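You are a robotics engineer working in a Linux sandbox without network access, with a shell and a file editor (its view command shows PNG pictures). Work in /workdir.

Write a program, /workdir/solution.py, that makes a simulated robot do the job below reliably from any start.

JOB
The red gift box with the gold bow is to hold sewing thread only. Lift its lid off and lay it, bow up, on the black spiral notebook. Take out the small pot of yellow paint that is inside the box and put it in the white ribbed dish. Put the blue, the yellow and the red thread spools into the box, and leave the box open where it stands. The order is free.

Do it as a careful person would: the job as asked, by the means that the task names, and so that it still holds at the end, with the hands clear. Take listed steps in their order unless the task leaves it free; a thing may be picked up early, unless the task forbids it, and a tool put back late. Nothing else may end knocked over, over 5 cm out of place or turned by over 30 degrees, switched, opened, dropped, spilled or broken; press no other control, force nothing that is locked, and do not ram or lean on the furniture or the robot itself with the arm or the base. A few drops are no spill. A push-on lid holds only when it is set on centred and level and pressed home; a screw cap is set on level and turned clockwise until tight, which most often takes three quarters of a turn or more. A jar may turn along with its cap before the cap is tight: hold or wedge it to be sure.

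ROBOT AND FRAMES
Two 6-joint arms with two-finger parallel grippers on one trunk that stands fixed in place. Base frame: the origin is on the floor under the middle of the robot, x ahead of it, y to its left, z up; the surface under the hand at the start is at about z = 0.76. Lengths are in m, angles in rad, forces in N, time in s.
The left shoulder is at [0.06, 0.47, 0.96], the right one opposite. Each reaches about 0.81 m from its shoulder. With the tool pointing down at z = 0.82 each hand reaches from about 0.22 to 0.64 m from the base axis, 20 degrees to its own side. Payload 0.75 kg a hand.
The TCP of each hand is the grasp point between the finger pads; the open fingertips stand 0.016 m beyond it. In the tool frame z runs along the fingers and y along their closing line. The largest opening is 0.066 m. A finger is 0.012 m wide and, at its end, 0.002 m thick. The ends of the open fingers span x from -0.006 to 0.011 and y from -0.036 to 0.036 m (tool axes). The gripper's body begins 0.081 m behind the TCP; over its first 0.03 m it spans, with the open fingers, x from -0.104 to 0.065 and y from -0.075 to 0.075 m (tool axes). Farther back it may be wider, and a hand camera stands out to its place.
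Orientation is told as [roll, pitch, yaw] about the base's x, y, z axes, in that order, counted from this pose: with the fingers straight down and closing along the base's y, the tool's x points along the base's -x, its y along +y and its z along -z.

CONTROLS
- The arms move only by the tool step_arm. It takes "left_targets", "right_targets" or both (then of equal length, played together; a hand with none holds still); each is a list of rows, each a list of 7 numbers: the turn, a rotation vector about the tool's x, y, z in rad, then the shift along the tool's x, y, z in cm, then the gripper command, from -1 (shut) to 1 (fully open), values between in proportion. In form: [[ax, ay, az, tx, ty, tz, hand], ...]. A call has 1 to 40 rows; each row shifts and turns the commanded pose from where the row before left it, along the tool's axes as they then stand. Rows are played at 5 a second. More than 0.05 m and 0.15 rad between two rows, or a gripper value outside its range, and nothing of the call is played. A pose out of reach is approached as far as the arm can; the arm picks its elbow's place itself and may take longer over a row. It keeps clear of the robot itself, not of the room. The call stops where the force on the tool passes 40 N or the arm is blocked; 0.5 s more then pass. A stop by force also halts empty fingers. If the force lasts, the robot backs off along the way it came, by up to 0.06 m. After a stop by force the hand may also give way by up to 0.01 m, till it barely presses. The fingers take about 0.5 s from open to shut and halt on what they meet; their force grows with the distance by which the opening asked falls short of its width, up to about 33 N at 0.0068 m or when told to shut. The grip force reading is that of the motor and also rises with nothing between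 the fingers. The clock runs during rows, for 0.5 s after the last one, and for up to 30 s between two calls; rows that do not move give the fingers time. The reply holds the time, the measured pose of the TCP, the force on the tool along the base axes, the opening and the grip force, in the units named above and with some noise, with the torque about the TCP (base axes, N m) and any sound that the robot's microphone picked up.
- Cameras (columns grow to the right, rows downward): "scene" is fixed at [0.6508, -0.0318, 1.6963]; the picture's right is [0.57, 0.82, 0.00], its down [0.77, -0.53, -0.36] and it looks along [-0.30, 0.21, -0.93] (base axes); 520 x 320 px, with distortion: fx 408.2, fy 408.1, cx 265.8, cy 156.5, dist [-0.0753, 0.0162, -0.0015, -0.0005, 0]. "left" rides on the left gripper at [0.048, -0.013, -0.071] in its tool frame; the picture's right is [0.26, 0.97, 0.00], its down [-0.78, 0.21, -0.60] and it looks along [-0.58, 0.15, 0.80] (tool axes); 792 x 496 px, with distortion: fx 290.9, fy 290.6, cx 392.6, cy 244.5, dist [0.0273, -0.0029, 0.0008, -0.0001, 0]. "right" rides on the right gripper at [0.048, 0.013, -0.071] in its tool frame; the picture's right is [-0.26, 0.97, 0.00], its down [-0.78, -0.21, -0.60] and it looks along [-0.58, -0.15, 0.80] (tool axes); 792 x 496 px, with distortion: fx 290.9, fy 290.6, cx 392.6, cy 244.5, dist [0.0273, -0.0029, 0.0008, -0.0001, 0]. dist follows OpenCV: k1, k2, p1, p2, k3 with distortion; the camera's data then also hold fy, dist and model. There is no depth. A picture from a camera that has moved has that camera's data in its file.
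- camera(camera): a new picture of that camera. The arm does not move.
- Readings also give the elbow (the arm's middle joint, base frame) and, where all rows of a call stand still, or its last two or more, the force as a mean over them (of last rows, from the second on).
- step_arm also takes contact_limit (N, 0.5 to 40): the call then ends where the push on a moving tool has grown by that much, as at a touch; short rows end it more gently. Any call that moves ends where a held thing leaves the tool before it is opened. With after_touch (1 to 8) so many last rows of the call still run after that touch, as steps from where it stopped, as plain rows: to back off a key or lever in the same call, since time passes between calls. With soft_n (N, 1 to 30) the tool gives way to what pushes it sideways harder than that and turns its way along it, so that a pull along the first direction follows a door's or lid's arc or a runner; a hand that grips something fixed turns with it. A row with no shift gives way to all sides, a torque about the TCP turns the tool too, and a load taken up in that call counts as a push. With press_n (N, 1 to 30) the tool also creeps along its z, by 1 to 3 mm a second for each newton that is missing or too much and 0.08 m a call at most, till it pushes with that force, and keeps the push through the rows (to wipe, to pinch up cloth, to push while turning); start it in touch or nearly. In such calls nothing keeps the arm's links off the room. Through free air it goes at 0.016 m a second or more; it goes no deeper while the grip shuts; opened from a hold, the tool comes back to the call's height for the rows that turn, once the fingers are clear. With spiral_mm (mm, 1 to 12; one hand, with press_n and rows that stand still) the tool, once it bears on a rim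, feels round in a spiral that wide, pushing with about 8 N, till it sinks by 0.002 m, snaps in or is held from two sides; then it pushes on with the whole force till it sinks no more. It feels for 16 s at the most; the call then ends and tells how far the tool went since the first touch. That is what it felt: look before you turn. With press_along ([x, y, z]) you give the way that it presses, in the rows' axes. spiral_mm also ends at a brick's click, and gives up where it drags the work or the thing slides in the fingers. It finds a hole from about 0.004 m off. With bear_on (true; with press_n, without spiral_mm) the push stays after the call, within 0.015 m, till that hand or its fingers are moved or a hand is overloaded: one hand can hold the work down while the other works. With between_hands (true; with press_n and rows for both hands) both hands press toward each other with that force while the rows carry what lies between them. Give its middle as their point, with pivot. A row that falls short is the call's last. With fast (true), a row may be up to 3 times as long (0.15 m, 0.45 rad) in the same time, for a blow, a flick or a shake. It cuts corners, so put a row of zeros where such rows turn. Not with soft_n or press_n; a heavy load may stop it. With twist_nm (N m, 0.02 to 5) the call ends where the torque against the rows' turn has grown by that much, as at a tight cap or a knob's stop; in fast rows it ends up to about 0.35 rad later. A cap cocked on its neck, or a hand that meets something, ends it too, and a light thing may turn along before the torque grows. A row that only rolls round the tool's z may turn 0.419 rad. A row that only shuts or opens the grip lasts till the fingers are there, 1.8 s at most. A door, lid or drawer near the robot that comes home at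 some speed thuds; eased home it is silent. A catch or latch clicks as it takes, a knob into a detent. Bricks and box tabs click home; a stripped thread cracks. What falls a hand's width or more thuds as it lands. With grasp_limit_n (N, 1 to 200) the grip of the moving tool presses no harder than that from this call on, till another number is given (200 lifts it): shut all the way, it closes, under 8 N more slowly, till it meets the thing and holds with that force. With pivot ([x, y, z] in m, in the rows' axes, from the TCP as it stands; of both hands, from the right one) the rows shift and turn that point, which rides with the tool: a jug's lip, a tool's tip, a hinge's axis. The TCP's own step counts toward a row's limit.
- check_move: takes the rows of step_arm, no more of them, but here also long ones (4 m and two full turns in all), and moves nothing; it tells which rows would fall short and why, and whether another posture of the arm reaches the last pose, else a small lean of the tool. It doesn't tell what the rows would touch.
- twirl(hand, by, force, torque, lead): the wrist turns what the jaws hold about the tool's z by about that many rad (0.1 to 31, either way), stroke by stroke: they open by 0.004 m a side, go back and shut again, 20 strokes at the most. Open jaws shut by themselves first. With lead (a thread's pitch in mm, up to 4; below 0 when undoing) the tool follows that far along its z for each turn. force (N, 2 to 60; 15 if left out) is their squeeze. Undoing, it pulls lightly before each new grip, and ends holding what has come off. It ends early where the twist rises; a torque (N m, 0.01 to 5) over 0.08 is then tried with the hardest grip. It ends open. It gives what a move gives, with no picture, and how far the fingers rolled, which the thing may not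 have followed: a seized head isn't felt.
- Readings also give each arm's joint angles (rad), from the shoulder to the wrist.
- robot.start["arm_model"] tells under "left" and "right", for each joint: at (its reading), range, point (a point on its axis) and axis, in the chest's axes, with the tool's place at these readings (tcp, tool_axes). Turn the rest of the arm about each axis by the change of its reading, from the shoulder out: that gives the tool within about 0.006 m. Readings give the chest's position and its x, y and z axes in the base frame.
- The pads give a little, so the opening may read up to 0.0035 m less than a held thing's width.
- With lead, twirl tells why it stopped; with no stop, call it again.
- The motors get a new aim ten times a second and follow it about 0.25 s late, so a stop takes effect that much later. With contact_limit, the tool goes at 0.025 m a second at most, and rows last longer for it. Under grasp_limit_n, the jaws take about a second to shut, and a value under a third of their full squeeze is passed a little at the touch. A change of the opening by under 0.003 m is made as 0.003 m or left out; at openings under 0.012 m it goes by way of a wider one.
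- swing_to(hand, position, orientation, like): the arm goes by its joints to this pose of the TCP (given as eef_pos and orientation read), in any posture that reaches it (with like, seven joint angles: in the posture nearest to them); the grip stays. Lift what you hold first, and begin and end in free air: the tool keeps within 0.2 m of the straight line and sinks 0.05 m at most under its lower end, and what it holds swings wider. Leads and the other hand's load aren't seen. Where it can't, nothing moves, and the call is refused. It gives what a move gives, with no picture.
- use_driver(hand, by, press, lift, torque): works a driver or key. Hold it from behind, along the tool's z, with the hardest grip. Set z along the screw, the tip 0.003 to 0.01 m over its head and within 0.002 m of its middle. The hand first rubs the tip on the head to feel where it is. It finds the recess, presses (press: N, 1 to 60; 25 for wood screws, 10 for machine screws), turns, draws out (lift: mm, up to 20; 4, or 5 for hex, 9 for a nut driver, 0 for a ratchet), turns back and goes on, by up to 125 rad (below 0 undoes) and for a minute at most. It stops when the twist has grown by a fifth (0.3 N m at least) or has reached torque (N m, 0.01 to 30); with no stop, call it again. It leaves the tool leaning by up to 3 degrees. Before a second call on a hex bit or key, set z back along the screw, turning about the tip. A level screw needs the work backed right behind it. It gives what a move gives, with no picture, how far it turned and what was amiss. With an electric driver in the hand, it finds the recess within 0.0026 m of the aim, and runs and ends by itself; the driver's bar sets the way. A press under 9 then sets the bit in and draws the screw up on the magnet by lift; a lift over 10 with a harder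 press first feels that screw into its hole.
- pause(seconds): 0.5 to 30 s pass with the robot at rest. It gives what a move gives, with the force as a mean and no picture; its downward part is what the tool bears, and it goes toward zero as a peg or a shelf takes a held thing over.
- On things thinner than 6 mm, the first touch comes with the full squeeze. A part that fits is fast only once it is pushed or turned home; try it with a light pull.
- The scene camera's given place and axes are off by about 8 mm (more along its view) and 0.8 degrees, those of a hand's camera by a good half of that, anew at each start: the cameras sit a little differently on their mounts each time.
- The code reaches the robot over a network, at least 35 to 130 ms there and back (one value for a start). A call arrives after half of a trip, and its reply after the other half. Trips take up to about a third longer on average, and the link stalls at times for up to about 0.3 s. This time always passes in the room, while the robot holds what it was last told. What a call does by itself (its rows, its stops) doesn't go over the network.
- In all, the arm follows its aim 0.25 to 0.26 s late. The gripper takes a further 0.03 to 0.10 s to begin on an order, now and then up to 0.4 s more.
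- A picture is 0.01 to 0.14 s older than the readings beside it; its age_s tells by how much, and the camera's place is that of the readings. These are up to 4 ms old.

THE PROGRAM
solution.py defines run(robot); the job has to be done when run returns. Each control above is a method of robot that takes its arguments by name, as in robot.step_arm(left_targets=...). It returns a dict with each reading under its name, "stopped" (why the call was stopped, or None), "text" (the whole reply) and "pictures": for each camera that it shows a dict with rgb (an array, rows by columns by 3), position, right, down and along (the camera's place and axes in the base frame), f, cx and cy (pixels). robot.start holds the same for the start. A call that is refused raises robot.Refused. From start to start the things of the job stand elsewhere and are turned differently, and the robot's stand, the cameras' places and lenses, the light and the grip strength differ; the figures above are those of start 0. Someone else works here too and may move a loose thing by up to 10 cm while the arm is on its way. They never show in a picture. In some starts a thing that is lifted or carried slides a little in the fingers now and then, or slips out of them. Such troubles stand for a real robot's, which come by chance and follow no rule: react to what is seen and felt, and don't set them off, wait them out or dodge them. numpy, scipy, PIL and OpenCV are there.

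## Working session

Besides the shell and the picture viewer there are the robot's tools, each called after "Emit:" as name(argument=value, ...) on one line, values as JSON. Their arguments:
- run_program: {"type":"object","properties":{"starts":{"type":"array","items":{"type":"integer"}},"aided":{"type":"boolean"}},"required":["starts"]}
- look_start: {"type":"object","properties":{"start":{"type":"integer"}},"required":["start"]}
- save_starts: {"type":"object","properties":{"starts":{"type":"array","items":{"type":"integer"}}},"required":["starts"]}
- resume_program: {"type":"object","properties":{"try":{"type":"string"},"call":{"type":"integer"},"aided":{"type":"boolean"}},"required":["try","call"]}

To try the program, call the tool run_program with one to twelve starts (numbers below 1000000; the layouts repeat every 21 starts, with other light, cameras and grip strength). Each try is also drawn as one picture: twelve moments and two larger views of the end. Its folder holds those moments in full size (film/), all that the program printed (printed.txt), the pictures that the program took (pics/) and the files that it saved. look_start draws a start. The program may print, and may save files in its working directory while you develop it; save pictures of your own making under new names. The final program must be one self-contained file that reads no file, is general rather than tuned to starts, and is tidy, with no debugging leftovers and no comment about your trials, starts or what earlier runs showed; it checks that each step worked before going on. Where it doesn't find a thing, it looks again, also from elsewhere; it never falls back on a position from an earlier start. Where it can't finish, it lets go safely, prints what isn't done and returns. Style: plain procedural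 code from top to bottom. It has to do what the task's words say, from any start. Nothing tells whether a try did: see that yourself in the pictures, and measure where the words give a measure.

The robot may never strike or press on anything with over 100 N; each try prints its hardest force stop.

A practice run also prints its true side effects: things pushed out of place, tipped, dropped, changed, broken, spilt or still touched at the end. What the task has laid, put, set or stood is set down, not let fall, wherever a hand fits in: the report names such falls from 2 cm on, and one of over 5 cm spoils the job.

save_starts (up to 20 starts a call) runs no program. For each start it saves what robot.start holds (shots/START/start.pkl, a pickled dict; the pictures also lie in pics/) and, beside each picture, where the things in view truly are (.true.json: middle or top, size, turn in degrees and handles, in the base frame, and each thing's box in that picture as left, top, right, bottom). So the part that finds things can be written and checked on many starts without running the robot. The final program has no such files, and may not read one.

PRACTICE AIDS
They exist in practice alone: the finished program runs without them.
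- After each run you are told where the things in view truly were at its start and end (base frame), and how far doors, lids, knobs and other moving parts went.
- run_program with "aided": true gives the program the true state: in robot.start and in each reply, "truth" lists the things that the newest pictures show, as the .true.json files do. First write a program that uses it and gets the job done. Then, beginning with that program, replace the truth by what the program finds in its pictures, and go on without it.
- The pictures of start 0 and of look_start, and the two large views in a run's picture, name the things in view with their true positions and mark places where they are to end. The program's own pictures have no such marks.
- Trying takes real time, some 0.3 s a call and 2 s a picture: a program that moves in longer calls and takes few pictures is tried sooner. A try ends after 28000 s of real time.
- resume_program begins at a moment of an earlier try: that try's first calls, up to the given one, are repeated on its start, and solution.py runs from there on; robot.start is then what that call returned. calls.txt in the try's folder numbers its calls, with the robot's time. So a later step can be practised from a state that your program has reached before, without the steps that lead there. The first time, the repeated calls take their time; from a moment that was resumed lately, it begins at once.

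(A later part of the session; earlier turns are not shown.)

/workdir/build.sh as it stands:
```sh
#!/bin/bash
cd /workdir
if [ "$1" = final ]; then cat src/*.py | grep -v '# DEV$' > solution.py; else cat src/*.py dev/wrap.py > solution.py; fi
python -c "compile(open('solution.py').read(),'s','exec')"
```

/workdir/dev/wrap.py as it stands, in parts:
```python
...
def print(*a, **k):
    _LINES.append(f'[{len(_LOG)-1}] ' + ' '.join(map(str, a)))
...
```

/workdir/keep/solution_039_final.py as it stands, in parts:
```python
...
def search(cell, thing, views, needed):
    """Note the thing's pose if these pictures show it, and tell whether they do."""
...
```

```bash
cd /workdir && sed -n 860,1270p solution.py
```

```text
    Where the hand doesn't fit in any lower, the pot may be released a little above the dish's floor.
    """
    home = thing.home
    rise_by = (home.floor - home.half[2] if home.wall else home.half[2]) + thing.half[2]
    across = np.arange(-0.04, 0.041, 0.008) if home.name == "box" else [0.0]
    offsets = grid(across, across, np.arange(0.0, 0.01, 0.003) if home.name == "dish" else [0.0])
    poses = home.pose @ poses_at(offsets + rise_by * UP, spins(72 if home.is_round else 4))
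    return poses, (poses - home.pose)[:, :3, 3] @ [0.045, -0.02, -1.0] + rise_by


def spare_places(cell, thing):
    """Poses on bare table where both arms reach the thing, and a liking for each."""
    places = grid(np.arange(0.28, 0.47, 0.015), np.arange(-0.12, 0.17, 0.015), [TABLE])
    spots = poses_at(places, spins(1))
    patch = np.concatenate([share * (thing.half[0] + 0.012) * circle(12) for share in (0.3, 0.65, 1.0)])
    rough = [np.std(sample(view, "light", projections_of(view, spots), patch), axis=1) for view in cell.overview]
    bare = np.sum(np.array(rough) < 0.05, axis=0) >= 2
    room = room_at(cell, thing, places + 0.01 * UP) - thing.half[0]
    stretch = np.max([np.linalg.norm(places[:, :2] - arm.shoulder[:2], axis=1) for arm in cell.arms], axis=0)
    liking = 0.1 * (np.minimum(room, 0.04) - np.maximum(stretch - EASY_REACH, 0)) - 0.01 * np.abs(places[:, 0] - 0.35)
    best = [k for k in np.argsort(-liking) if bare[k] and room[k] > 0.01][:4]
    poses, liking = poses_at(places[best] + thing.half[2] * UP, spins(24)), np.repeat(liking[best], 24)
    if has_toppled(thing):
        lying = np.concatenate([turn(yaw * UP) @ turn([0.0, -np.pi / 2, 0.0]) @ spins(24) for yaw in (-0.5, 0.0, 0.5)])
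        poses = np.r_[poses, poses_at(places[best] + thing.half[0] * UP, lying)]
        liking = np.r_[liking, np.repeat(liking, 3) - 0.03]
    return poses, liking


def best_place(cell, arm, thing, grasp, places, needed):
    """The merit of the best of the places for this grasp, and the thing's pose there."""
    poses, liking = places
    if not len(poses):
        return -np.inf, None
    points = np.r_[hand_points(arm, thing.openings[1]), apply(np.linalg.inv(grasp), hull_points(thing, (0, 1)))]
    merit = rate(cell, arm, thing, poses @ grasp, points, needed) + liking
    return merit.max(), poses[merit.argmax()]


def best_grasp(cell, thing, places, needed):
    """The arm, the turn of the thing's frame and the hand's pose in that frame that serve best, or None."""
    turns = spins(72 if thing.is_round else 2)
    if thing.name.endswith("spool"):
        turns = np.r_[turns, turns @ DOWN]
    turns = poses_at(np.zeros((1, 3)), turns)
    tilts = np.radians(np.arange(-177, 180, 6) if has_toppled(thing) else np.arange(-51, 52, 3))
    best, plan = -np.inf, None
    for arm, hold, tilt in itertools.product(cell.arms, thing.holds, tilts):
        grasp = hand_pose(hold * UP, 0.0, tilt) @ frame(position=-PAD)
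        picks = rate(cell, arm, thing, thing.pose @ turns @ grasp, hand_points(arm, thing.openings[0]), needed)
        if np.isfinite(picks.max()):
            merit = picks.max() + best_place(cell, arm, thing, grasp, places, needed)[0] - 0.3 * hold
            if merit > best:
                best, plan = merit, (arm, turns[picks.argmax()], grasp)
    return plan


def options(cell, thing):
    """Where to take the thing and with how much room: home if that goes well, else first to a spare place."""
    yield True, home_places(thing), 0.004
    if not thing.relayed:
        yield False, spare_places(cell, thing), 0.004
    yield True, home_places(thing), -0.001 if thing.relayed else 0.001
    yield False, spare_places(cell, thing), 0.001


# ---------------------------------------------------------------- looking

def holds_load(arm):
    return bool(arm.held) and arm.width > 0.5 * arm.held.width


def load_points(arm):
    """The outline of what the hand holds, in the tool's frame."""
    return [apply(np.linalg.inv(arm.held.grasp), 1.08 * hull_points(arm.held))] if arm.held else []


def survey(cell, scatter):
    """Pictures of the whole work area, taken by each hand that is free."""
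    views = []
    for arm in cell.arms[::-1]:
        for place, heading, tilt in SURVEY * (not arm.held):
            offset = scatter * cell.random.uniform(-1, 1, 3)
            travel(cell, arm, overview_pose(arm, place + offset * [0.04, 0.04, 0], heading + 25 * offset[2], tilt))
            views.append(take_view(cell, arm))
    return views


def look_for(cell, things, turned=0.0):
    """Look at the first thing's place from three sides, and return those of the things that don't show."""
    place = things[0].pose[:3, 3]
    arm = min(cell.arms, key=lambda arm: np.linalg.norm(place - arm.shoulder) - 0.1 * arm.side + bool(arm.held))
    dx, dy, _ = place - arm.shoulder
    views = []
    for heading, tilt in ((-0.7, 0.1), (0.0, 0.0), (0.7, 0.1)):
        pose = hand_pose([*place[:2], TABLE + 0.03], np.arctan2(dy, dx) + heading + turned, tilt)
        pose = leaned(arm, pose @ frame(position=[0.03, 0.0, -0.19]), pose[:3, 3], EASY_REACH)
        travel(cell, arm, at_height(pose, max(pose[2, 3], CRUISE)))
        views.append(prepare(take_view(cell, arm), load_points(arm)))
    return [thing for thing in things if not search(cell, thing, views, PROOF)]


def standing_in(box, thing):
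    return at_height(box.pose, TABLE + box.floor + thing.half[2])


def hints(cell, thing):
    """Poses at which a lost thing may be: its last one, one in the box, and those that new overviews suggest."""
    if thing.pose is not None:
        yield thing.pose
    if thing.is_round and thing.home:
        yield standing_in(cell.things["box"], thing)
    for _ in range(2):
        cell.overview = [prepare(view) for view in survey(cell, 1.0)]
        yield from (pose for _, pose in candidates(cell, thing, cell.overview)[:2])


def find(cell, *things):
    """Look for things near the first one's last place, and follow every hint of those that don't show there."""
    for thing in things if things[0].pose is None else look_for(cell, things):
        for thing.pose in hints(cell, thing):
            if not look_for(cell, [thing], cell.random.uniform(-0.9, 0.9)):
                break
        else:
            raise Trouble(f"the {thing.name} was not found")


def inspect(cell, home):
    """Look for a home and for what is believed to rest there."""
    find(cell, home, *[thing for thing in cell.things.values() if thing.home is home and is_home(thing)])


def is_home(thing):
    home = thing.home
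    if not (thing.known and home.known):
        return False
    local = np.linalg.inv(home.pose) @ thing.pose
    off = np.abs(local[:3, 3])
    if home.name == "notebook":
        return off[0] < 0.02 and off[1] < 0.04 and off[2] < 0.028 and tilt_of(local) < 0.07
    if home.name == "dish":
        return np.hypot(*off[:2]) < 0.018 and off[2] < 0.02 and tilt_of(local) < 0.3
    return max(off[:2]) < 0.055 and off[2] < 0.035


def note_closed_box(cell):
    """Till the lid has been lifted, the box stands under it."""
    lid, box = cell.things["lid"], cell.things["box"]
    if lid.grasp is None:
        box.pose, box.known = frame(turn(yaw_of(lid.pose) * UP), [*lid.pose[:2, 3], TABLE + box.half[2]]), True


def get_bearings(cell):
    """Calibrate the arms, find what shows, and take the height of the table from the closed box."""
    lid = cell.things["lid"]
    views = survey(cell, 0.0)
    for _ in range(2):
        if calibrate(cell, views) >= 80:
            break
        views += survey(cell, 1.0)
    for arm in cell.arms:
        arm.cast = colour_cast([view for view in views if view.arm is arm])
    cell.overview = [prepare(view) for view in views]
    if not search(cell, lid, cell.overview, FAR_PROOF):
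        find(cell, lid)
    too_high = lid.pose[2, 3] - (TABLE + 0.0855)
    for arm in cell.arms:
        arm.error[10] -= too_high
    for view in cell.overview:
        view.camera = camera_pose(view, view.arm.error)
    lid.pose = shifted(lid.pose, -too_high * UP)
    note_closed_box(cell)
    for thing in cell.things.values():
        if thing.name not in ("lid", "box", "pot"):
            search(cell, thing, cell.overview, FAR_PROOF)


def glance(cell, thing, view):
    """Tell whether one close picture shows the thing where it should be, and if so correct its pose."""
    limit_sight(cell, thing, view)
    pose = refine_at_rest(cell, thing, thing.pose, [view])
    needed = GLIMPSE if thing.is_round else PROOF
    shows = sureness(thing, pose, [view]) > needed and np.linalg.norm((pose - thing.pose)[:3, 3]) < 0.012
    if shows:
        thing.pose = pose
    return shows


def check_load(arm, view):
    """Make sure that the thing is still held, and see whether it has slid down or swung between the pads."""
    thing, tool = arm.held, tool_pose(arm)
    if not holds_load(arm):
        raise Trouble(f"the {thing.name} has left the hand")
    level = unit(np.cross(UP, tool[:3, 1]))
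    pads = frame(np.transpose([level, tool[:3, 1], np.cross(level, tool[:3, 1])]), apply(tool, PAD[None])[0])
    before = tool @ np.linalg.inv(thing.grasp)
    swings = np.linspace(-0.16, 0.16, 9) if thing.is_round else np.linspace(-0.4, 0.4, 21)
    slides = np.arange(-0.004, 0.022, 0.001)
    steps = grid(np.linspace(-0.003, 0.003, 7), [-0.0015, 0.0, 0.0015], slides, [0], swings, [0])
    poses = nudged(before, steps, pads)
    doubt = 1 + 0.08 * np.linalg.norm(steps / [0.004, 0.004, 0.01, 1, 0.2, 1], axis=1)
    pose = poses[np.argmax(evidence(thing, poses, [view], 0.0006 if thing.is_round else 0.001) / doubt)]
    if sureness(thing, pose, [view]) > max(0.5, 1.4 * sureness(thing, before, [view])):
        # A round thing that has swung a little rights itself as it is set down.
        thing.grasp = np.linalg.inv(frame(before[:3, :3], pose[:3, 3]) if thing.is_round else pose) @ tool


# ---------------------------------------------------------------- moving things

def viewpoint(pose, height):
    """A pose at this height over a grasp, drawn back so that the camera has the place in sight."""
    back = 0.6 * UP - pose[:3, 2]
    return shifted(pose, back / back[2] * (height - pose[2, 3]))


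def pick_up(cell, thing, arm, turned, grasp):
    def target():
        return thing.pose @ turned @ grasp

    def look_again():
        if not glance(cell, thing, prepare(take_view(cell, arm))):
            raise Trouble(f"the {thing.name} is not where it was")

    def go_down(pose):
        if lower(cell, arm, pose) > 0.005:
            raise Trouble(f"something is in the way down to the {thing.name}")

    arm.grip = grip_for(thing.openings[0])
    stretch = reach_of(arm, shifted(target(), (0.035 if thing.name == "lid" else 0.005) * UP))
    travel(cell, arm, viewpoint(target(), max(target()[2, 3] + 0.08, 0.9)), CRUISE, stretch)
    look_again()
    move(cell, arm, at_height(raised(target(), 0.06), tool_pose(arm)[2, 3]))
    go_down(raised(target(), 0.03))
    play(cell, arm, still_rows(arm, 2))
    look_again()
    go_down(target())
    set_opening(cell, arm, 0.0)
    if not -0.005 < arm.width - thing.width < 0.007:
        raise Trouble(f"the fingers did not close on the {thing.name}")
    arm.held, thing.known = thing, False
    thing.grasp = np.linalg.inv(thing.pose @ turned) @ tool_pose(arm)
    rise(cell, arm, tool_pose(arm)[2, 3] + 0.045)
    check_load(arm, prepare(take_view(cell, arm)))


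def carry_over(cell, arm, goal, at_home):
    """Carry the load, no higher than needed, to where the camera sees the goal and any rim around it."""
    thing, home = arm.held, arm.held.home
    start, end = tool_pose(arm), goal @ thing.grasp
    beside_load = [home.half[0] - 0.03, 0.075 * arm.side if home.name == "dish" else 0.0, 0.0]
    rim = frame(end[:3, :3], home.pose[:3, 3] + home.half[2] * UP) @ frame(position=beside_load)
    points = np.concatenate([hand_points(arm, arm.width), *load_points(arm)])
    for height in [*np.arange(max(start[2, 3], end[2, 3] + 0.045), CRUISE, 0.01), CRUISE]:
        stop = viewpoint(rim if at_home and home.wall else end, height)
        path = [*poses_between(arm, at_height(start, height), stop, 0.01),
                *poses_between(arm, stop, at_height(end, height), 0.01)]
        if clearance(cell, thing, np.array(path), points).min() > 0.02:
            break
    travel(cell, arm, stop, height, reach_of(arm, shifted(end, 0.005 * UP)))


def is_near(poses, pose):
    return np.abs((poses - pose)[..., :3, :] * [1, 1, 1, 20]).max(axis=(-2, -1)) < 0.35


def choose_place(cell, arm, to_home, earlier):
    """Whether the held thing can go home, and the pose to set it down in, near the earlier choice if that serves."""
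    thing = arm.held
    for at_home in (True, False) if to_home and thing.home.known else (False,):
        poses, liking = home_places(thing) if at_home else spare_places(cell, thing)
        places = poses, liking + 0.02 * is_near(poses, earlier)
        merit, goal = best_place(cell, arm, thing, thing.grasp, places, -0.003 if at_home else 0.002)
        if np.isfinite(merit):
            return at_home, goal
    raise Trouble(f"there is no room to set the {thing.name} down")


def put_down(cell, arm, to_home):
    """Set the held thing down in its home or on a spare place. Tell which it was."""
    thing, home = arm.held, arm.held.home
    at_home, goal = choose_place(cell, arm, to_home, np.eye(4))
    found_anew = False
    for _ in range(4):
        carry_over(cell, arm, goal, at_home)
        view = take_view(cell, arm)
        check_load(arm, prepare(view))
        lost = at_home and home.wall and not glance(cell, home, prepare(view, load_points(arm))) and not found_anew
        if lost:
            inspect(cell, home)
            home.pose, found_anew = at_height(home.pose, TABLE + home.half[2]), True
        earlier = goal
        at_home, goal = choose_place(cell, arm, to_home, earlier)
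        if is_near(goal, earlier) and not lost:
            break
    else:
        raise Trouble(f"no steady place was seen for the {thing.name}")
    end = shifted(goal @ thing.grasp, -0.001 * UP)
    move(cell, arm, at_height(raised(end, 0.045), tool_pose(arm)[2, 3]))
    left = lower(cell, arm, end)
    if left > 0.02:
        raise Trouble(f"something is in the way down for the {thing.name}")
    arm.held, thing.pose, thing.known, thing.fell = None, goal, True, False
    set_opening(cell, arm, thing.openings[1])
    rise(cell, arm, CRUISE)
    return at_home


def fetch(cell, thing):
    """Take a thing one leg of its way home, and look where it has come to rest."""
    for to_home, places, needed in options(cell, thing):
        plan = best_grasp(cell, thing, places, needed)
        if plan:
            break
    else:
        raise Trouble(f"no hand gets at the {thing.name}")
    pick_up(cell, thing, *plan)
    thing.relayed = not put_down(cell, plan[0], to_home)
    if thing.relayed:
        find(cell, thing)
    else:
        inspect(cell, thing.home)
        if not is_home(thing):
            raise Trouble(f"the {thing.name} does not rest in its place as it should")


def let_go(cell, arm):
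    """Set down what the hand still holds, on bare table or else where it is, and get the hand clear."""
    thing = arm.held
    if holds_load(arm):
        with attempt():
            rise(cell, arm, tool_pose(arm)[2, 3] + 0.045)
            put_down(cell, arm, False)
    if arm.held:
        thing.pose, thing.fell = tool_pose(arm) @ np.linalg.inv(thing.grasp), True
        if holds_load(arm):
            with attempt():
                lower(cell, arm, shifted(tool_pose(arm), (TABLE + thing.half[2] - thing.pose[2, 3]) * UP))
        arm.held = None
    if arm.grip == -1:
        set_opening(cell, arm, arm.width + 0.012)
    with attempt():
        rise(cell, arm, CRUISE)


# ---------------------------------------------------------------- the job

def undone(cell):
    """The things that aren't home. The lid and the pot are also set down anew where they have fallen into place."""
    return [thing for thing in cell.things.values()
            if thing.home and (not is_home(thing) or thing.fell and thing.home.name != "box")]


def next_thing(cell):
    """First a thing that is lost, then the lid and the pot while they are at the box, then what has failed least."""
    def rank(thing):
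        if not thing.known:
            return -1 if thing.name == "pot" and thing.pose is None else -2
        at_box = np.linalg.norm((thing.pose - box.pose)[:2, 3]) < 0.1
        return -1 if at_box and thing.home is not box else thing.failures

    box = cell.things["box"]
    return min(undone(cell), key=rank, default=None)


def advance(cell, thing):
    """Do the next step that brings the thing home."""
    box = cell.things["box"]
    if thing.name == "pot" and thing.pose is None:
        thing.pose = standing_in(box, thing)
        find(cell, box, thing)
    elif not thing.known:
        find(cell, thing)
    elif not thing.home.known:
        find(cell, thing.home)
    else:
        note_closed_box(cell)
        fetch(cell, thing)


def work(cell):
    for _ in range(MOST_STEPS):
        thing = next_thing(cell)
        if thing and thing.failures == MOST_FAILURES:
            return
        try:
            if thing:
                advance(cell, thing)
                continue
            for name in ("notebook", "dish", "box"):
                inspect(cell, cell.things[name])
            if not undone(cell):
                return
        except Trouble as trouble:
            print(f"Trouble: {trouble}.")
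            for arm in cell.arms:
                let_go(cell, arm)
            if thing:
                thing.known, thing.failures = False, thing.failures + 1


def run(robot):
    cell = SimpleNamespace(robot=robot, arms=[make_arm(robot.start, name) for name in ("left", "right")],
                           things=make_things(), overview=[], random=np.random.default_rng(0))
    take_readings(cell, robot.start)
    with attempt():
        get_bearings(cell)
        work(cell)
        for arm in cell.arms:
            park(cell, arm)
    for thing in undone(cell):
        print(f"Not done: the {thing.name} is not set in its place, the {thing.home.name}.")
```

```bash
cd /workdir && ls dev keep | head -80; cat dev/wrap.py; grep -n "# DEV" src/*.py | cut -c1-220
```

```text
dev:
007_start19_left.pkl
007_start19_right.pkl
007_start2_left.pkl
007_start2_right.pkl
007_start6_left.pkl
007_start6_right.pkl
ba.py
ba2.py
ba3.py
ba4.py
band.py
base.py
bbfit.py
bench.py
bench_013_start13.pkl
bench_013_start14.pkl
bench_013_start15.pkl
bench_013_start16.pkl
bench_013_start18.pkl
bench_013_start20.pkl
bench_013_start30.pkl
bench_013_start38.pkl
bench_015_start1001.pkl
bench_015_start2002.pkl
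bench_015_start3004.pkl
bench_015_start4005.pkl
boxmove.py
bsum.py
cal_009_start1.pkl
cal_009_start11.pkl
cal_009_start12.pkl
cal_009_start17.pkl
cal_009_start19.pkl
cal_009_start8.pkl
cal_010_start0.pkl
cam.py
carve.py
crop.py
ed.py
ev.py
evh.py
exp_data.py
exp_survey.py
f.py
f2.py
fake.py
fing.py
fit.py
fp.py
fric.py
hist.py
lag.py
lib.py
lie.pkl
mk.sh
mklie.py
mkset.py
moved.py
old_bench
press.py
replay.py
set_011_start0.pkl
set_011_start1.pkl
set_011_start17.pkl
set_011_start3.pkl
set_011_start5.pkl
set_011_start9.pkl
set_012_start1.pkl
set_012_start10.pkl
set_012_start11.pkl
set_012_start2.pkl
set_012_start3.pkl
set_012_start4.pkl
set_012_start5.pkl
set_012_start6.pkl
set_012_start7.pkl
set_012_start8.pkl
sfm.py
show.py


# ================= development wrapper =================
import pickle as _pickle, time as _time, traceback as _tb
_LOG = []
def _keep(name, args, r):
    d = {k: v for k, v in r.items() if k != 'pictures'}
    d['pictures'] = {c: {k: v for k, v in p.items() if k != 'rgb'} for c, p in (r.get('pictures') or {}).items()}
    _LOG.append((name, args, d))
class _Robot:
    def __init__(s, r):
        s.r = r; s.start = r.start; s.Refused = r.Refused; _keep('start', {}, r.start)
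    def __getattr__(s, name):
        def f(**kw):
            r = getattr(s.r, name)(**kw); _keep(name, kw, r); return r
        return f
_run = run
_print = print
_LINES = []
def print(*a, **k):
    _LINES.append(f'[{len(_LOG)-1}] ' + ' '.join(map(str, a)))
_FITS = []; _CELL = []
_take_view = take_view
def take_view(cell, arm):
    v = _take_view(cell, arm); v.call = len(_LOG) - 1; _CELL[:] = [cell]; return v
def _hook(f, kind):
    def g(cell, thing, pose, views, *a):
        r = f(cell, thing, pose, views, *a)
        _FITS.append(dict(at=len(_LOG) - 1, name=thing.name, start=pose, pose=r, calls=[v.call for v in views], held=any(x.held is thing for x in cell.arms),
                          errors=[x.error.copy() for x in cell.arms], grasp=thing.grasp))
        return r
    return g
refine = _hook(refine, 'refine')
def run(robot):
    try:
        _run(_Robot(robot))
    except BaseException:
        _LINES.append(_tb.format_exc()); _print(_tb.format_exc()[-600:]); raise
    finally:
        _pickle.dump(_LOG, open('log.pkl', 'wb')); _pickle.dump(_FITS, open('fits.pkl', 'wb'))
        open('notes.txt', 'w').write('\n'.join(_LINES) + '\n')
        _print('\n'.join(l for l in _LINES if ' . ' not in l)[-500:])
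src/20_arm.py:147:        print(' . stopped', stopped[:150], 'reach %.3f' % reach_of(arm, tool_pose(arm)))  # DEV
src/40_things.py:345:    print(' . search', thing.name, int(thing.known), len(views), np.round(pose[:3, 3], 4), 'tilt %.0f' % np.degrees(tilt_of(pose)), 'sure %.2f' % sure)  # DEV
src/60_act.py:118:    print(' . glance', thing.name, np.round(1000 * (pose - thing.pose)[:3, 3], 1), 'sure %.2f' % sureness(thing, pose, [view]))  # DEV
src/60_act.py:140:    _FITS.append(dict(at=view.call, name=thing.name, start=before, pose=pose, calls=[view.call], held=True, errors=[x.error.copy() for x in _CELL[0].arms]))  # DEV
src/60_act.py:141:    print(' . load', thing.name, np.round(1000 * pads[:3, :3].T @ (pose - before)[:3, 3], 1), np.round(np.degrees(pads[:3, :3].T @ turn_between(before, pose)), 1), 'sure %.2f -> %.2f' % (sureness(thing,
src/60_act.py:176:    print(' . at grasp', np.round(1000 * (tool_pose(arm) - target())[:3, 3], 1), np.round(np.degrees(turn_between(target(), tool_pose(arm))), 1))  # DEV
src/60_act.py:178:    print(' . width', arm.width)  # DEV
src/60_act.py:239:    print(' . goal', thing.name, np.round(1000 * (goal - home.pose)[:3, 3]), 'room %.1f reach %.3f heading %.0f' % (1000 * clearance(cell, thing, (goal @ thing.grasp)[None], np.r_[hand_points(arm, thing
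src/60_act.py:242:    print(' . at place', np.round(1000 * (tool_pose(arm) - end)[:3, 3], 1), np.round(np.degrees(turn_between(end, tool_pose(arm))), 1), at_home)  # DEV
src/60_act.py:259:    print(' . plan', thing.name, plan[0].name, 'home' if to_home else 'spare', needed, 'tilt %.0f hold %.4f' % (np.degrees(np.arcsin(-plan[2][2, 0])), (plan[2] @ [*PAD, 1])[2]))  # DEV
```

```bash
cd /workdir && ./build.sh && md5sum solution.py
```

```text
bb34373d421a02b5705b1b3dbd2d6f4b  solution.py
```

Emit:
run_program(starts=[985176])

```text
start 985176: the program ran to its end; ended at 704 s after 450 calls; force stops 0; side effects: none; picture: runs/041_start985176/film.png
truly, at the start (base frame, m): box lid middle [0.55, 0.1, 0.857], turned -90.0 degrees; sketchbook middle [0.451, 0.364, 0.766], turned -167.0 degrees; bead dish top [0.6, -0.04, 0.768], turned -90.0 degrees; thread spool middle [0.505, -0.007, 0.781], turned -119.0 degrees; thread spool middle [0.479, -0.118, 0.781], turned 120.0 degrees; thread spool middle [0.394, 0.062, 0.781], turned 89.0 degrees; moss bag middle [0.389, -0.25, 0.77]; spare gift box middle [0.55, 0.1, 0.808], turned -90.0 degrees
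truly, at the end (base frame, m): box lid middle [0.441, 0.363, 0.799], turned -80.0 degrees; sketchbook middle [0.451, 0.364, 0.766], turned -167.0 degrees; yellow paint pot middle [0.597, -0.04, 0.789], turned -141.0 degrees; bead dish top [0.6, -0.04, 0.768], turned -90.0 degrees; thread spool middle [0.529, 0.098, 0.785], turned -53.0 degrees; spare box top [0.553, 0.099, 0.764], turned -93.0 degrees; thread spool middle [0.562, 0.106, 0.785], turned -148.0 degrees; thread spool middle [0.593, 0.102, 0.785], turned 138.0 degrees; moss bag middle [0.389, -0.25, 0.77]; silicone finger cap middle [0.598, 0.408, 0.767], turned 161.0 degrees
truly, parts that move: glue gun trigger turns from 0 (shut) to 17 (open) degrees: -0 at the start, -0 to -0 on the way, -0 at the end; glue gun switch slides from 0 (shut) to 8 (open) mm: 8 at the start, 8 to 8 on the way, 8 at the end; loaded glue stick slides from 0 (shut) to 110 (open) mm: 0 at the start, 0 to 0 on the way, 0 at the end; doll head turns from 0 (shut) to 90 (open) degrees: 0 at the start, 0 to 0 on the way, 0 at the end; doll right arm turns from 0 (shut) to 60 (open) degrees: -0 at the start, -0 to -0 on the way, -0 at the end; glue gun stand turns from 70 (shut) to 0 (open) degrees: 0 at the start, 0 to 0 on the way, 0 at the end
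```

```bash
cd /workdir && cp keep/solution_039_final.py solution.py && python - <<'E'
import re
L=[l.split() for l in open('runs/040_start985176/calls.txt')]
p=0;out=[]
for l in L:
    t=float(l[1]); out.append(f"{l[0]}:{t-p:.1f}{'C' if l[3]=='camera' else ''}" + (f"[{t:.0f}]" if int(l[0])%20==0 else '')); p=t
print(' '.join(out))
E
ls runs/040_start985176/pics | tr '\n' ' ' | cut -c1-2500; echo; grep -E "plan|goal|at place|at grasp|stopped" runs/041_start985176/notes.txt | cut -c1-170
```

```text
1:2.0 2:2.0 3:0.1C 4:2.4 5:0.1C 6:3.5 7:0.1C 8:3.0 9:0.1C 10:4.0 11:0.1C 12:4.5 13:0.2C 14:4.8 15:0.1C 16:1.6 17:2.8 18:0.1C 19:2.4 20:0.1C[34] 21:3.5 22:0.0C 23:3.1 24:0.1C 25:4.0 26:0.1C 27:4.5 28:0.1C 29:4.8 30:0.1C 31:36.4 32:0.1C 33:1.3 34:1.0 35:1.2 36:1.0 37:1.3 38:1.1 39:1.0 40:0.0C[99] 41:1.2 42:1.2 43:1.0 44:1.0 45:1.5 46:1.2 47:1.2 48:1.2 49:1.0 50:0.1C 51:1.1 52:6.8 53:0.1C 54:1.3 55:2.2 56:1.2 57:1.2 58:1.0 59:1.0 60:1.0[126] 61:1.4 62:1.2 63:1.2 64:1.4 65:1.6 66:4.9 67:0.1C 68:3.0 69:0.1C 70:3.3 71:0.1C 72:5.7 73:0.1C 74:3.1 75:0.0C 76:3.1 77:0.1C 78:2.9 79:1.8 80:0.1C[161] 81:1.1 82:1.2 83:1.2 84:1.3 85:1.0 86:1.0 87:1.0 88:0.1C 89:1.1 90:1.2 91:1.0 92:1.1 93:1.3 94:1.3 95:1.2 96:1.3 97:1.1 98:0.0C 99:1.4 100:1.2[182] 101:1.4 102:1.2 103:4.1 104:0.0C 105:1.1 106:2.4 107:1.2 108:1.3 109:1.0 110:1.0 111:1.4 112:1.2 113:1.2 114:1.4 115:1.8 116:3.2 117:0.1C 118:3.1 119:0.1C 120:3.1[214] 121:0.1C 122:4.7 123:4.9 124:1.6 125:0.1C 126:1.3 127:1.2 128:1.2 129:1.2 130:1.0 131:1.1 132:1.0 133:0.0C 134:1.1 135:1.2 136:1.0 137:1.0 138:1.4 139:1.2 140:1.2[241] 141:1.5 142:1.0 143:0.0C 144:1.4 145:1.2 146:1.0 147:3.8 148:0.1C 149:1.8 150:1.2 151:1.2 152:1.0 153:1.0 154:1.1 155:1.6 156:1.2 157:1.4 158:1.4 159:1.6 160:3.9[270] 161:5.4 162:0.1C 163:1.1 164:3.1 165:0.0C 166:3.1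 167:0.1C 168:5.0 169:3.4 170:1.6 171:0.1C 172:1.1 173:1.4 174:1.2 175:1.0 176:1.0 177:1.0 178:0.1C 179:1.2 180:1.2[302] 181:1.0 182:1.0 183:1.4 184:1.2 185:1.2 186:1.4 187:1.0 188:0.1C 189:2.9 190:0.1C 191:1.1 192:1.0 193:1.2 194:1.3 195:1.0 196:1.0 197:1.0 198:2.0 199:1.2 200:1.4[325] 201:1.4 202:1.8 203:3.6 204:5.1 205:0.1C 206:3.0 207:0.1C 208:3.1 209:0.1C 210:4.6 211:2.0 212:0.1C 213:1.2 214:1.2 215:1.2 216:1.2 217:1.1 218:1.1 219:1.0 220:0.9[359] 221:0.1C 222:1.2 223:1.2 224:1.0 225:1.0 226:1.4 227:1.2 228:1.2 229:1.4 230:1.0 231:0.1C 232:1.3 233:1.2 234:1.5 235:1.2 236:4.1 237:0.1C 238:1.4 239:2.0 240:1.5[384] 241:1.2 242:1.0 243:1.0 244:1.4 245:1.2 246:1.2 247:1.4 248:1.8 249:4.6 250:0.1C 251:3.1 252:0.1C 253:3.1 254:0.1C 255:6.7 256:2.8 257:1.7 258:0.2C 259:1.1 260:1.4[420] 261:1.3 262:1.2 263:1.0 264:1.0 265:1.0 266:0.1C 267:1.1 268:1.0 269:1.0 270:1.0 271:1.4 272:1.2 273:1.2 274:1.4 275:1.0 276:0.1C 277:3.0 278:0.0C 279:1.2 280:1.0[441] 281:1.2 282:1.2 283:1.0 284:1.0 285:1.1 286:2.2 287:1.2 288:1.4 289:1.5 290:1.8 291:3.3 292:5.0 293:0.1C 294:3.1 295:0.1C 296:3.0 297:0.1C 298:5.1 299:2.0 300:0.1C[476] 301:1.1 302:1.4 303:1.2 304:1.2 305:1.0 306:1.0 307:1.0 308:0.1C 309:1.1 310:1.2 311:1.1 312:1.1 313:1.3 314:1.3 315:1.2 316:1.4 317:1.0 318:0.1C 319:1.3 320:1.2[498] 321:1.4 322:1.2 323:4.6 324:0.1C 325:1.7 326:2.2 327:1.2 328:1.2 329:1.0 330:1.0 331:1.2 332:1.2 333:1.2 334:1.4 335:1.8 336:4.7 337:0.1C 338:3.1 339:0.1C 340:3.0[531] 341:0.1C 342:9.2 343:2.0 344:0.1C 345:1.2 346:1.4 347:1.2 348:1.2 349:1.0 350:1.0 351:1.0 352:0.1C 353:1.1 354:1.3 355:1.0 356:0.9 357:1.4 358:1.3 359:1.2 360:1.4[560] 361:1.0 362:0.1C 363:1.3 364:1.3 365:1.4 366:1.2 367:3.4 368:0.1C 369:1.7 370:2.2 371:1.2 372:1.2 373:1.0 374:1.0 375:1.4 376:1.2 377:1.2 378:1.1 379:1.4 380:1.8[586]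 381:2.6 382:0.1C 383:3.1 384:0.1C 385:3.1 386:0.1C 387:6.7 388:0.1C 389:3.3 390:0.1C 391:3.0 392:0.1C 393:6.7 394:0.1C 395:1.1 396:3.0 397:0.1C 398:3.1 399:0.1C 400:5.3[628] 401:0.0C 402:3.1 403:0.1C 404:3.1 405:0.1C 406:6.2
000_left.json 000_left.png 000_right.json 000_right.png 000_scene.json 000_scene.png 003_right.json 003_right.png 006_right.json 006_right.png 008_right.json 008_right.png 011_right.json 011_right.png 013_right.json 013_right.png 016_right.json 016_right.png 018_right.json 018_right.png 022_left.json 022_left.png 025_left.json 025_left.png 027_left.json 027_left.png 030_left.json 030_left.png 032_left.json 032_left.png 035_left.json 035_left.png 037_left.json 037_left.png 041_left.json 041_left.png 050_left.json 050_left.png 062_left.json 062_left.png 066_left.json 066_left.png 082_left.json 082_left.png 085_left.json 085_left.png 087_left.json 087_left.png 090_left.json 090_left.png 092_left.json 092_left.png 094_left.json 094_left.png 098_left.json 098_left.png 107_left.json 107_left.png 118_left.json 118_left.png 125_left.json 125_left.png 139_left.json 139_left.png 142_left.json 142_left.png 144_left.json 144_left.png 149_right.json 149_right.png 157_right.json 157_right.png 168_right.json 168_right.png 174_right.json 174_right.png 189_left.json 189_left.png 192_left.json 192_left.png 195_left.json 195_left.png 199_right.json 199_right.png 207_right.json 207_right.png 217_right.json 217_right.png 220_right.json 220_right.png 236_left.json 236_left.png 238_left.json 238_left.png 240_left.json 240_left.png 244_left.json 244_left.png 253_left.json 253_left.png 264_left.json 264_left.png 270_left.json 270_left.png 284_left.json 284_left.png 286_left.json 286_left.png 288_left.json 288_left.png 293_right.json 293_right.png 301_right.json 301_right.png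 312_right.json 312_right.png 314_right.json 314_right.png 330_left.json 330_left.png 332_left.json 332_left.png 334_left.json 334_left.png 337_left.json 337_left.png 346_left.json 346_left.png 356_left.json 356_left.png 362_left.json 362_left.png 376_left.json 376_left.png 378_left.json 378_left.png 380_left.json 380_left.png 384_left.json 384_left.png 392_left.json 392_left.png 402_left.json 402_left.png 409_left.json 409_left.png 423_left.json 423_left.png 425_left.json 425_left.png 427_left.json 427_left.png 430_left.json 430_left.png 432_left.json 432_left.png 434_left.json 434_left.png 436_left.json 436_left.png 439_left.json 439_left.png 441_left.json 441_left.png 443_left.json 443_left.png 445_left.json 445_left.png 448_left.json 448_left.png 

[30]  . plan lid left home 0.004 tilt 30 hold 0.0270
[44]  . at grasp [ 0.8  0.2 -1.2] [-0.1 -0.2  0.1]
[53]  . goal lid [ 0.  0. 21.] room 14.5 reach 0.363 heading -77
[60]  . at place [0.9 0.2 2.4] [-0.  -0.3  0.3] True
[77]  . plan pot left spare 0.004 tilt 15 hold 0.0160
[92]  . at grasp [0.7 0.4 0.2] [-0.2 -0.4  0.5]
[104]  . goal pot [-244.   21.   -0.] room 22.5 reach 0.516 heading -60
[110]  . at place [-0.6 -0.2  0.6] [-0.2  0.2 -0. ] False
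[121]  . plan pot right home 0.004 tilt 36 hold 0.0160
[137]  . at grasp [-1.6 -0.9  0. ] [ 0.3 -0.  -0. ]
[148]  . goal pot [0. 0. 7.] room 2.6 reach 0.568 heading 40
[155]  . at place [ 0.4 -0.   1.5] [ 0.1 -0.  -0. ] True
[168]  . plan blue spool right spare 0.004 tilt 21 hold 0.0040
[183]  . at grasp [ 0.2 -1.4  0.4] [-0.2  0.   0.3]
[191]  . goal blue spool [-194. -103.  -26.] room 18.2 reach 0.483 heading 60
[198]  . at place [1.6 1.4 1.7] [ 0.3 -0.5 -0.2] False
[210]  . plan blue spool left home 0.004 tilt 6 hold 0.0040
[227]  . at grasp [-1.6  3.7 -4.1] [ 1.   0.2 -0.1]
[239]  . goal blue spool [-24.   1. -23.] room 0.2 reach 0.576 heading -2
[245]  . at place [ 1.5 -1.   1.1] [-1.  -1.2 -0.2] True
[256]  . plan yellow spool right spare 0.004 tilt -0 hold 0.0040
[272]  . at grasp [ 0.1 -0.5  0.5] [ 0.   0.2 -0. ]
[280]  . goal yellow spool [-194. -103.  -26.] room 19.2 reach 0.559 heading 60
[287]  . at place [1.6 1.5 2.6] [ 0.3 -0.2 -0. ] False
[299]  . plan yellow spool left home 0.004 tilt 15 hold 0.0080
[314]  . at grasp [-1.4 -0.1 -0.5] [ 0.2 -0.2 -0.3]
[326]  . goal yellow spool [  8.   8. -23.] room 4.6 reach 0.572 heading -3
[333]  . at place [ 1.3 -1.1  3.7] [-0.1 -0.5 -0.3] True
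[344]  . plan red spool left spare 0.004 tilt -0 hold 0.0040
[359]  . at grasp [ 0.1 -0.3  0.6] [ 0.2 -0.3  0. ]
[367]  . goal red spool [-195. -116.  -26.] room 18.6 reach 0.570 heading -60
[374]  . at place [ 0.9 -0.2  1.3] [-0.  -0.1  0. ] False
[385]  . plan red spool left home -0.001 tilt 21 hold 0.0080
[401]  . at grasp [0.4 0.  0.6] [ 0.  -0.   0.1]
[413]  . goal red spool [ 40.   6. -23.] room 1.8 reach 0.583 heading -2
[419]  . at place [ 0.6 -0.2  0.8] [-0.1 -0.3  0.2] True
```

```bash
cd /workdir && cat > solution.py <<'E'
def run(robot):
    s = robot.start
    print("stopped:", s["stopped"])
    for k in ("time", "left_eef_pos", "left_orientation", "left_ft_force", "left_ft_torque", "left_width", "left_joint angles"):
        print(k, s[k])
    r = robot.pause(seconds=1.0)
    print("after pause", r["left_eef_pos"], r["left_ft_force"])
    robot.camera(camera="left"); robot.camera(camera="scene")
E
```

```text
(no output)
```

Emit:
resume_program(try="040_start985176", call=378)

```text
start 985176: the program ran to its end; ended at 585 s after 3 calls; force stops 1, the hardest at 40 N; side effects: none; picture: runs/042_start985176/film.png
truly, at the start (base frame, m): box lid middle [0.55, 0.1, 0.857], turned -90.0 degrees; sketchbook middle [0.451, 0.364, 0.766], turned -167.0 degrees; bead dish top [0.6, -0.04, 0.768], turned -90.0 degrees; thread spool middle [0.505, -0.007, 0.781], turned -119.0 degrees; thread spool middle [0.479, -0.118, 0.781], turned 120.0 degrees; thread spool middle [0.394, 0.062, 0.781], turned 89.0 degrees; moss bag middle [0.389, -0.25, 0.77]; spare gift box middle [0.55, 0.1, 0.808], turned -90.0 degrees
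truly, at the end (base frame, m): box lid middle [0.445, 0.356, 0.799], turned 9.0 degrees; sketchbook middle [0.451, 0.364, 0.766], turned -167.0 degrees; yellow paint pot middle [0.6, -0.041, 0.789], turned 178.0 degrees; bead dish top [0.6, -0.04, 0.768], turned -90.0 degrees; thread spool middle [0.534, 0.102, 0.785], turned -56.0 degrees; spare box top [0.552, 0.099, 0.764], turned -93.0 degrees; thread spool middle [0.567, 0.108, 0.785], turned -147.0 degrees; thread spool middle [0.538, 0.07, 0.785], turned 42.0 degrees; spare gift box middle [0.552, 0.099, 0.808], turned -93.0 degrees; yellow paint pot lid middle [0.6, -0.041, 0.809], turned 178.0 degrees; bead dish middle [0.6, -0.04, 0.783], turned -90.0 degrees; display base middle [0.6, -0.135, 0.766], turned -90.0 degrees; moss bag middle [0.389, -0.25, 0.77]; silicone finger cap middle [0.598, 0.408, 0.767], turned 161.0 degrees; yarn comb middle [0.82, -0.14, 0.762], turned -82.0 degrees; glue trimming middle [0.856, 0.252, 0.761], its own corners [[0.814, 0.249, 0.761], [0.813, 0.245, 0.761], [0.895, 0.253, 0.761], [0.885, 0.259, 0.761]], 100% lying open
truly, parts that move: glue gun trigger turns from 0 (shut) to 17 (open) degrees: -0 at the start, -0 to -0 on the way, -0 at the end; doll head turns from 0 (shut) to 90 (open) degrees: 0 at the start, 0 to 0 on the way, 0 at the end; loaded glue stick slides from 0 (shut) to 110 (open) mm: 0 at the start, 0 to 0 on the way, 0 at the end; glue gun stand turns from 70 (shut) to 0 (open) degrees: 0 at the start, 0 to 0 on the way, 0 at the end
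stopped: None
time 583.1
left_eef_pos [0.5382, 0.0673, 0.8147]
left_orientation [0.07, -0.302, -1.786]
left_ft_force [-4.6, 3.9, 0.9]
left_ft_torque [-0.05, 0.07, 0.01]
left_width 0.0361
left_joint angles [0.621, 1.061, 0.0, 0.675, 0.262, 1.229, -1.22]
after pause [0.5381, 0.0673, 0.8146] [-0.6, 0.3, 1.2]
```

Emit:
resume_program(try="040_start985176", call=375)

```text
start 985176: the program ran to its end; ended at 581 s after 3 calls; force stops 0; side effects: none; picture: runs/043_start985176/film.png
truly, at the start (base frame, m): box lid middle [0.55, 0.1, 0.857], turned -90.0 degrees; sketchbook middle [0.451, 0.364, 0.766], turned -167.0 degrees; bead dish top [0.6, -0.04, 0.768], turned -90.0 degrees; thread spool middle [0.505, -0.007, 0.781], turned -119.0 degrees; thread spool middle [0.479, -0.118, 0.781], turned 120.0 degrees; thread spool middle [0.394, 0.062, 0.781], turned 89.0 degrees; moss bag middle [0.389, -0.25, 0.77]; spare gift box middle [0.55, 0.1, 0.808], turned -90.0 degrees
truly, at the end (base frame, m): box lid middle [0.445, 0.356, 0.799], turned 9.0 degrees; sketchbook middle [0.451, 0.364, 0.766], turned -167.0 degrees; yellow paint pot middle [0.6, -0.041, 0.789], turned 178.0 degrees; bead dish top [0.6, -0.04, 0.768], turned -90.0 degrees; thread spool middle [0.534, 0.102, 0.785], turned -56.0 degrees; spare box top [0.552, 0.099, 0.764], turned -93.0 degrees; thread spool middle [0.567, 0.108, 0.785], turned -147.0 degrees; thread spool middle [0.538, 0.07, 0.785], turned 42.0 degrees; spare gift box middle [0.552, 0.099, 0.808], turned -93.0 degrees; bead dish middle [0.6, -0.04, 0.783], turned -90.0 degrees; yellow paint pot lid middle [0.6, -0.041, 0.809], turned 178.0 degrees; display base middle [0.6, -0.135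, 0.766], turned -90.0 degrees; moss bag middle [0.389, -0.25, 0.77]; silicone finger cap middle [0.598, 0.408, 0.767], turned 161.0 degrees; yarn comb middle [0.82, -0.14, 0.762], turned -82.0 degrees; glue trimming middle [0.856, 0.252, 0.761], its own corners [[0.814, 0.249, 0.761], [0.813, 0.245, 0.761], [0.895, 0.253, 0.761], [0.885, 0.259, 0.761]], 100% lying open
truly, parts that move: glue gun trigger turns from 0 (shut) to 17 (open) degrees: -0 at the start, -0 to -0 on the way, -0 at the end; doll head turns from 0 (shut) to 90 (open) degrees: 0 at the start, 0 to 0 on the way, 0 at the end; loaded glue stick slides from 0 (shut) to 110 (open) mm: 0 at the start, 0 to 0 on the way, 0 at the end; glue gun stand turns from 70 (shut) to 0 (open) degrees: 0 at the start, 0 to 0 on the way, 0 at the end
stopped: None
time 579.6
left_eef_pos [0.5386, 0.0674, 0.7958]
left_orientation [0.07, -0.304, -1.786]
left_ft_force [-16.9, 12.4, 3.4]
left_ft_torque [-0.06, -0.17, 0.08]
left_width 0.0361
left_joint angles [0.621, 1.087, 0.0, 0.686, 0.267, 1.192, -1.232]
after pause [0.5385, 0.0673, 0.7957] [-15.0, 10.9, 3.1]
```

Emit:
resume_program(try="040_start985176", call=376)

```text
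start 985176: the program ran to its end; ended at 583 s after 3 calls; force stops 0; side effects: none; picture: runs/044_start985176/film.png
truly, at the start (base frame, m): box lid middle [0.55, 0.1, 0.857], turned -90.0 degrees; sketchbook middle [0.451, 0.364, 0.766], turned -167.0 degrees; bead dish top [0.6, -0.04, 0.768], turned -90.0 degrees; thread spool middle [0.505, -0.007, 0.781], turned -119.0 degrees; thread spool middle [0.479, -0.118, 0.781], turned 120.0 degrees; thread spool middle [0.394, 0.062, 0.781], turned 89.0 degrees; moss bag middle [0.389, -0.25, 0.77]; spare gift box middle [0.55, 0.1, 0.808], turned -90.0 degrees
truly, at the end (base frame, m): box lid middle [0.445, 0.356, 0.799], turned 9.0 degrees; sketchbook middle [0.451, 0.364, 0.766], turned -167.0 degrees; yellow paint pot middle [0.6, -0.041, 0.789], turned 178.0 degrees; bead dish top [0.6, -0.04, 0.768], turned -90.0 degrees; thread spool middle [0.534, 0.102, 0.785], turned -56.0 degrees; spare box top [0.552, 0.099, 0.764], turned -93.0 degrees; thread spool middle [0.567, 0.108, 0.785], turned -147.0 degrees; thread spool middle [0.538, 0.07, 0.785], turned 42.0 degrees; spare gift box middle [0.552, 0.099, 0.808], turned -93.0 degrees; yellow paint pot lid middle [0.6, -0.041, 0.809], turned 178.0 degrees; bead dish middle [0.6, -0.04, 0.783], turned -90.0 degrees; display base middle [0.6, -0.135, 0.766], turned -90.0 degrees; moss bag middle [0.389, -0.25, 0.77]; silicone finger cap middle [0.598, 0.408, 0.767], turned 161.0 degrees; yarn comb middle [0.82, -0.14, 0.762], turned -82.0 degrees; glue trimming middle [0.856, 0.252, 0.761], its own corners [[0.814, 0.249, 0.761], [0.813, 0.245, 0.761], [0.895, 0.253, 0.761], [0.885, 0.259, 0.761]], 100% lying open
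stopped: None
time 580.8
left_eef_pos [0.5389, 0.0669, 0.8049]
left_orientation [0.066, -0.304, -1.793]
left_ft_force [-28.3, 19.5, 1.6]
left_ft_torque [-0.27, -0.24, 0.09]
left_width 0.0361
left_joint angles [0.62, 1.087, 0.0, 0.656, 0.267, 1.227, -1.232]
after pause [0.5392, 0.0669, 0.8051] [-25.6, 17.0, 1.6]
```

Emit:
resume_program(try="040_start985176", call=377)

```text
start 985176: the program ran to its end; ended at 584 s after 3 calls; force stops 1, the hardest at 40 N; side effects: none; picture: runs/045_start985176/film.png
truly, at the start (base frame, m): box lid middle [0.55, 0.1, 0.857], turned -90.0 degrees; sketchbook middle [0.451, 0.364, 0.766], turned -167.0 degrees; bead dish top [0.6, -0.04, 0.768], turned -90.0 degrees; thread spool middle [0.505, -0.007, 0.781], turned -119.0 degrees; thread spool middle [0.479, -0.118, 0.781], turned 120.0 degrees; thread spool middle [0.394, 0.062, 0.781], turned 89.0 degrees; moss bag middle [0.389, -0.25, 0.77]; spare gift box middle [0.55, 0.1, 0.808], turned -90.0 degrees
truly, at the end (base frame, m): box lid middle [0.445, 0.356, 0.799], turned 9.0 degrees; sketchbook middle [0.451, 0.364, 0.766], turned -167.0 degrees; yellow paint pot middle [0.6, -0.041, 0.789], turned 178.0 degrees; bead dish top [0.6, -0.04, 0.768], turned -90.0 degrees; thread spool middle [0.534, 0.102, 0.785], turned -56.0 degrees; spare box top [0.552, 0.099, 0.764], turned -93.0 degrees; thread spool middle [0.567, 0.108, 0.785], turned -147.0 degrees; thread spool middle [0.538, 0.07, 0.785], turned 42.0 degrees; spare gift box middle [0.552, 0.099, 0.808], turned -93.0 degrees; yellow paint pot lid middle [0.6, -0.041, 0.809], turned 178.0 degrees; bead dish middle [0.6, -0.04, 0.783], turned -90.0 degrees; display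 base middle [0.6, -0.135, 0.766], turned -90.0 degrees; moss bag middle [0.389, -0.25, 0.77]; silicone finger cap middle [0.598, 0.408, 0.767], turned 161.0 degrees; yarn comb middle [0.82, -0.14, 0.762], turned -82.0 degrees; glue trimming middle [0.856, 0.252, 0.761], its own corners [[0.814, 0.249, 0.761], [0.813, 0.245, 0.761], [0.895, 0.253, 0.761], [0.885, 0.259, 0.761]], 100% lying open
stopped: stopped in row 3 (left hand): the force on the tool passed its limit at 40 N (the readings are from after the stop); the commanded pose is now the measured one
time 582.0
left_eef_pos [0.5395, 0.0667, 0.8149]
left_orientation [0.077, -0.309, -1.789]
left_ft_force [-8.7, 6.5, 3.3]
left_ft_torque [0.3, 0.23, -0.08]
left_width 0.0361
left_joint angles [0.62, 1.061, 0.0, 0.677, 0.267, 1.22, -1.227]
after pause [0.5396, 0.0666, 0.8147] [-8.7, 5.8, 3.1]
```

```bash
cd /workdir && cp keep/solution_039_final.py solution.py && md5sum solution.py && python - <<'E'
import os,random,re
used={int(re.search(r'start(\d+)',d).group(1)) for d in os.listdir('runs')}
r=random.Random(4711); out=[]
while len(out)<10:
    s=r.randrange(1000,1000000)
    if s not in used and s%21 not in [o%21 for o in out]: out.append(s)
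print(out,[o%21 for o in out])
E
```

```text
fafbd198b575ee4b8ae40383e8f81568  solution.py
[143592, 915210, 515137, 729241, 889208, 376679, 970221, 361443, 701350, 847272] [15, 9, 7, 16, 5, 2, 0, 12, 13, 6]
```

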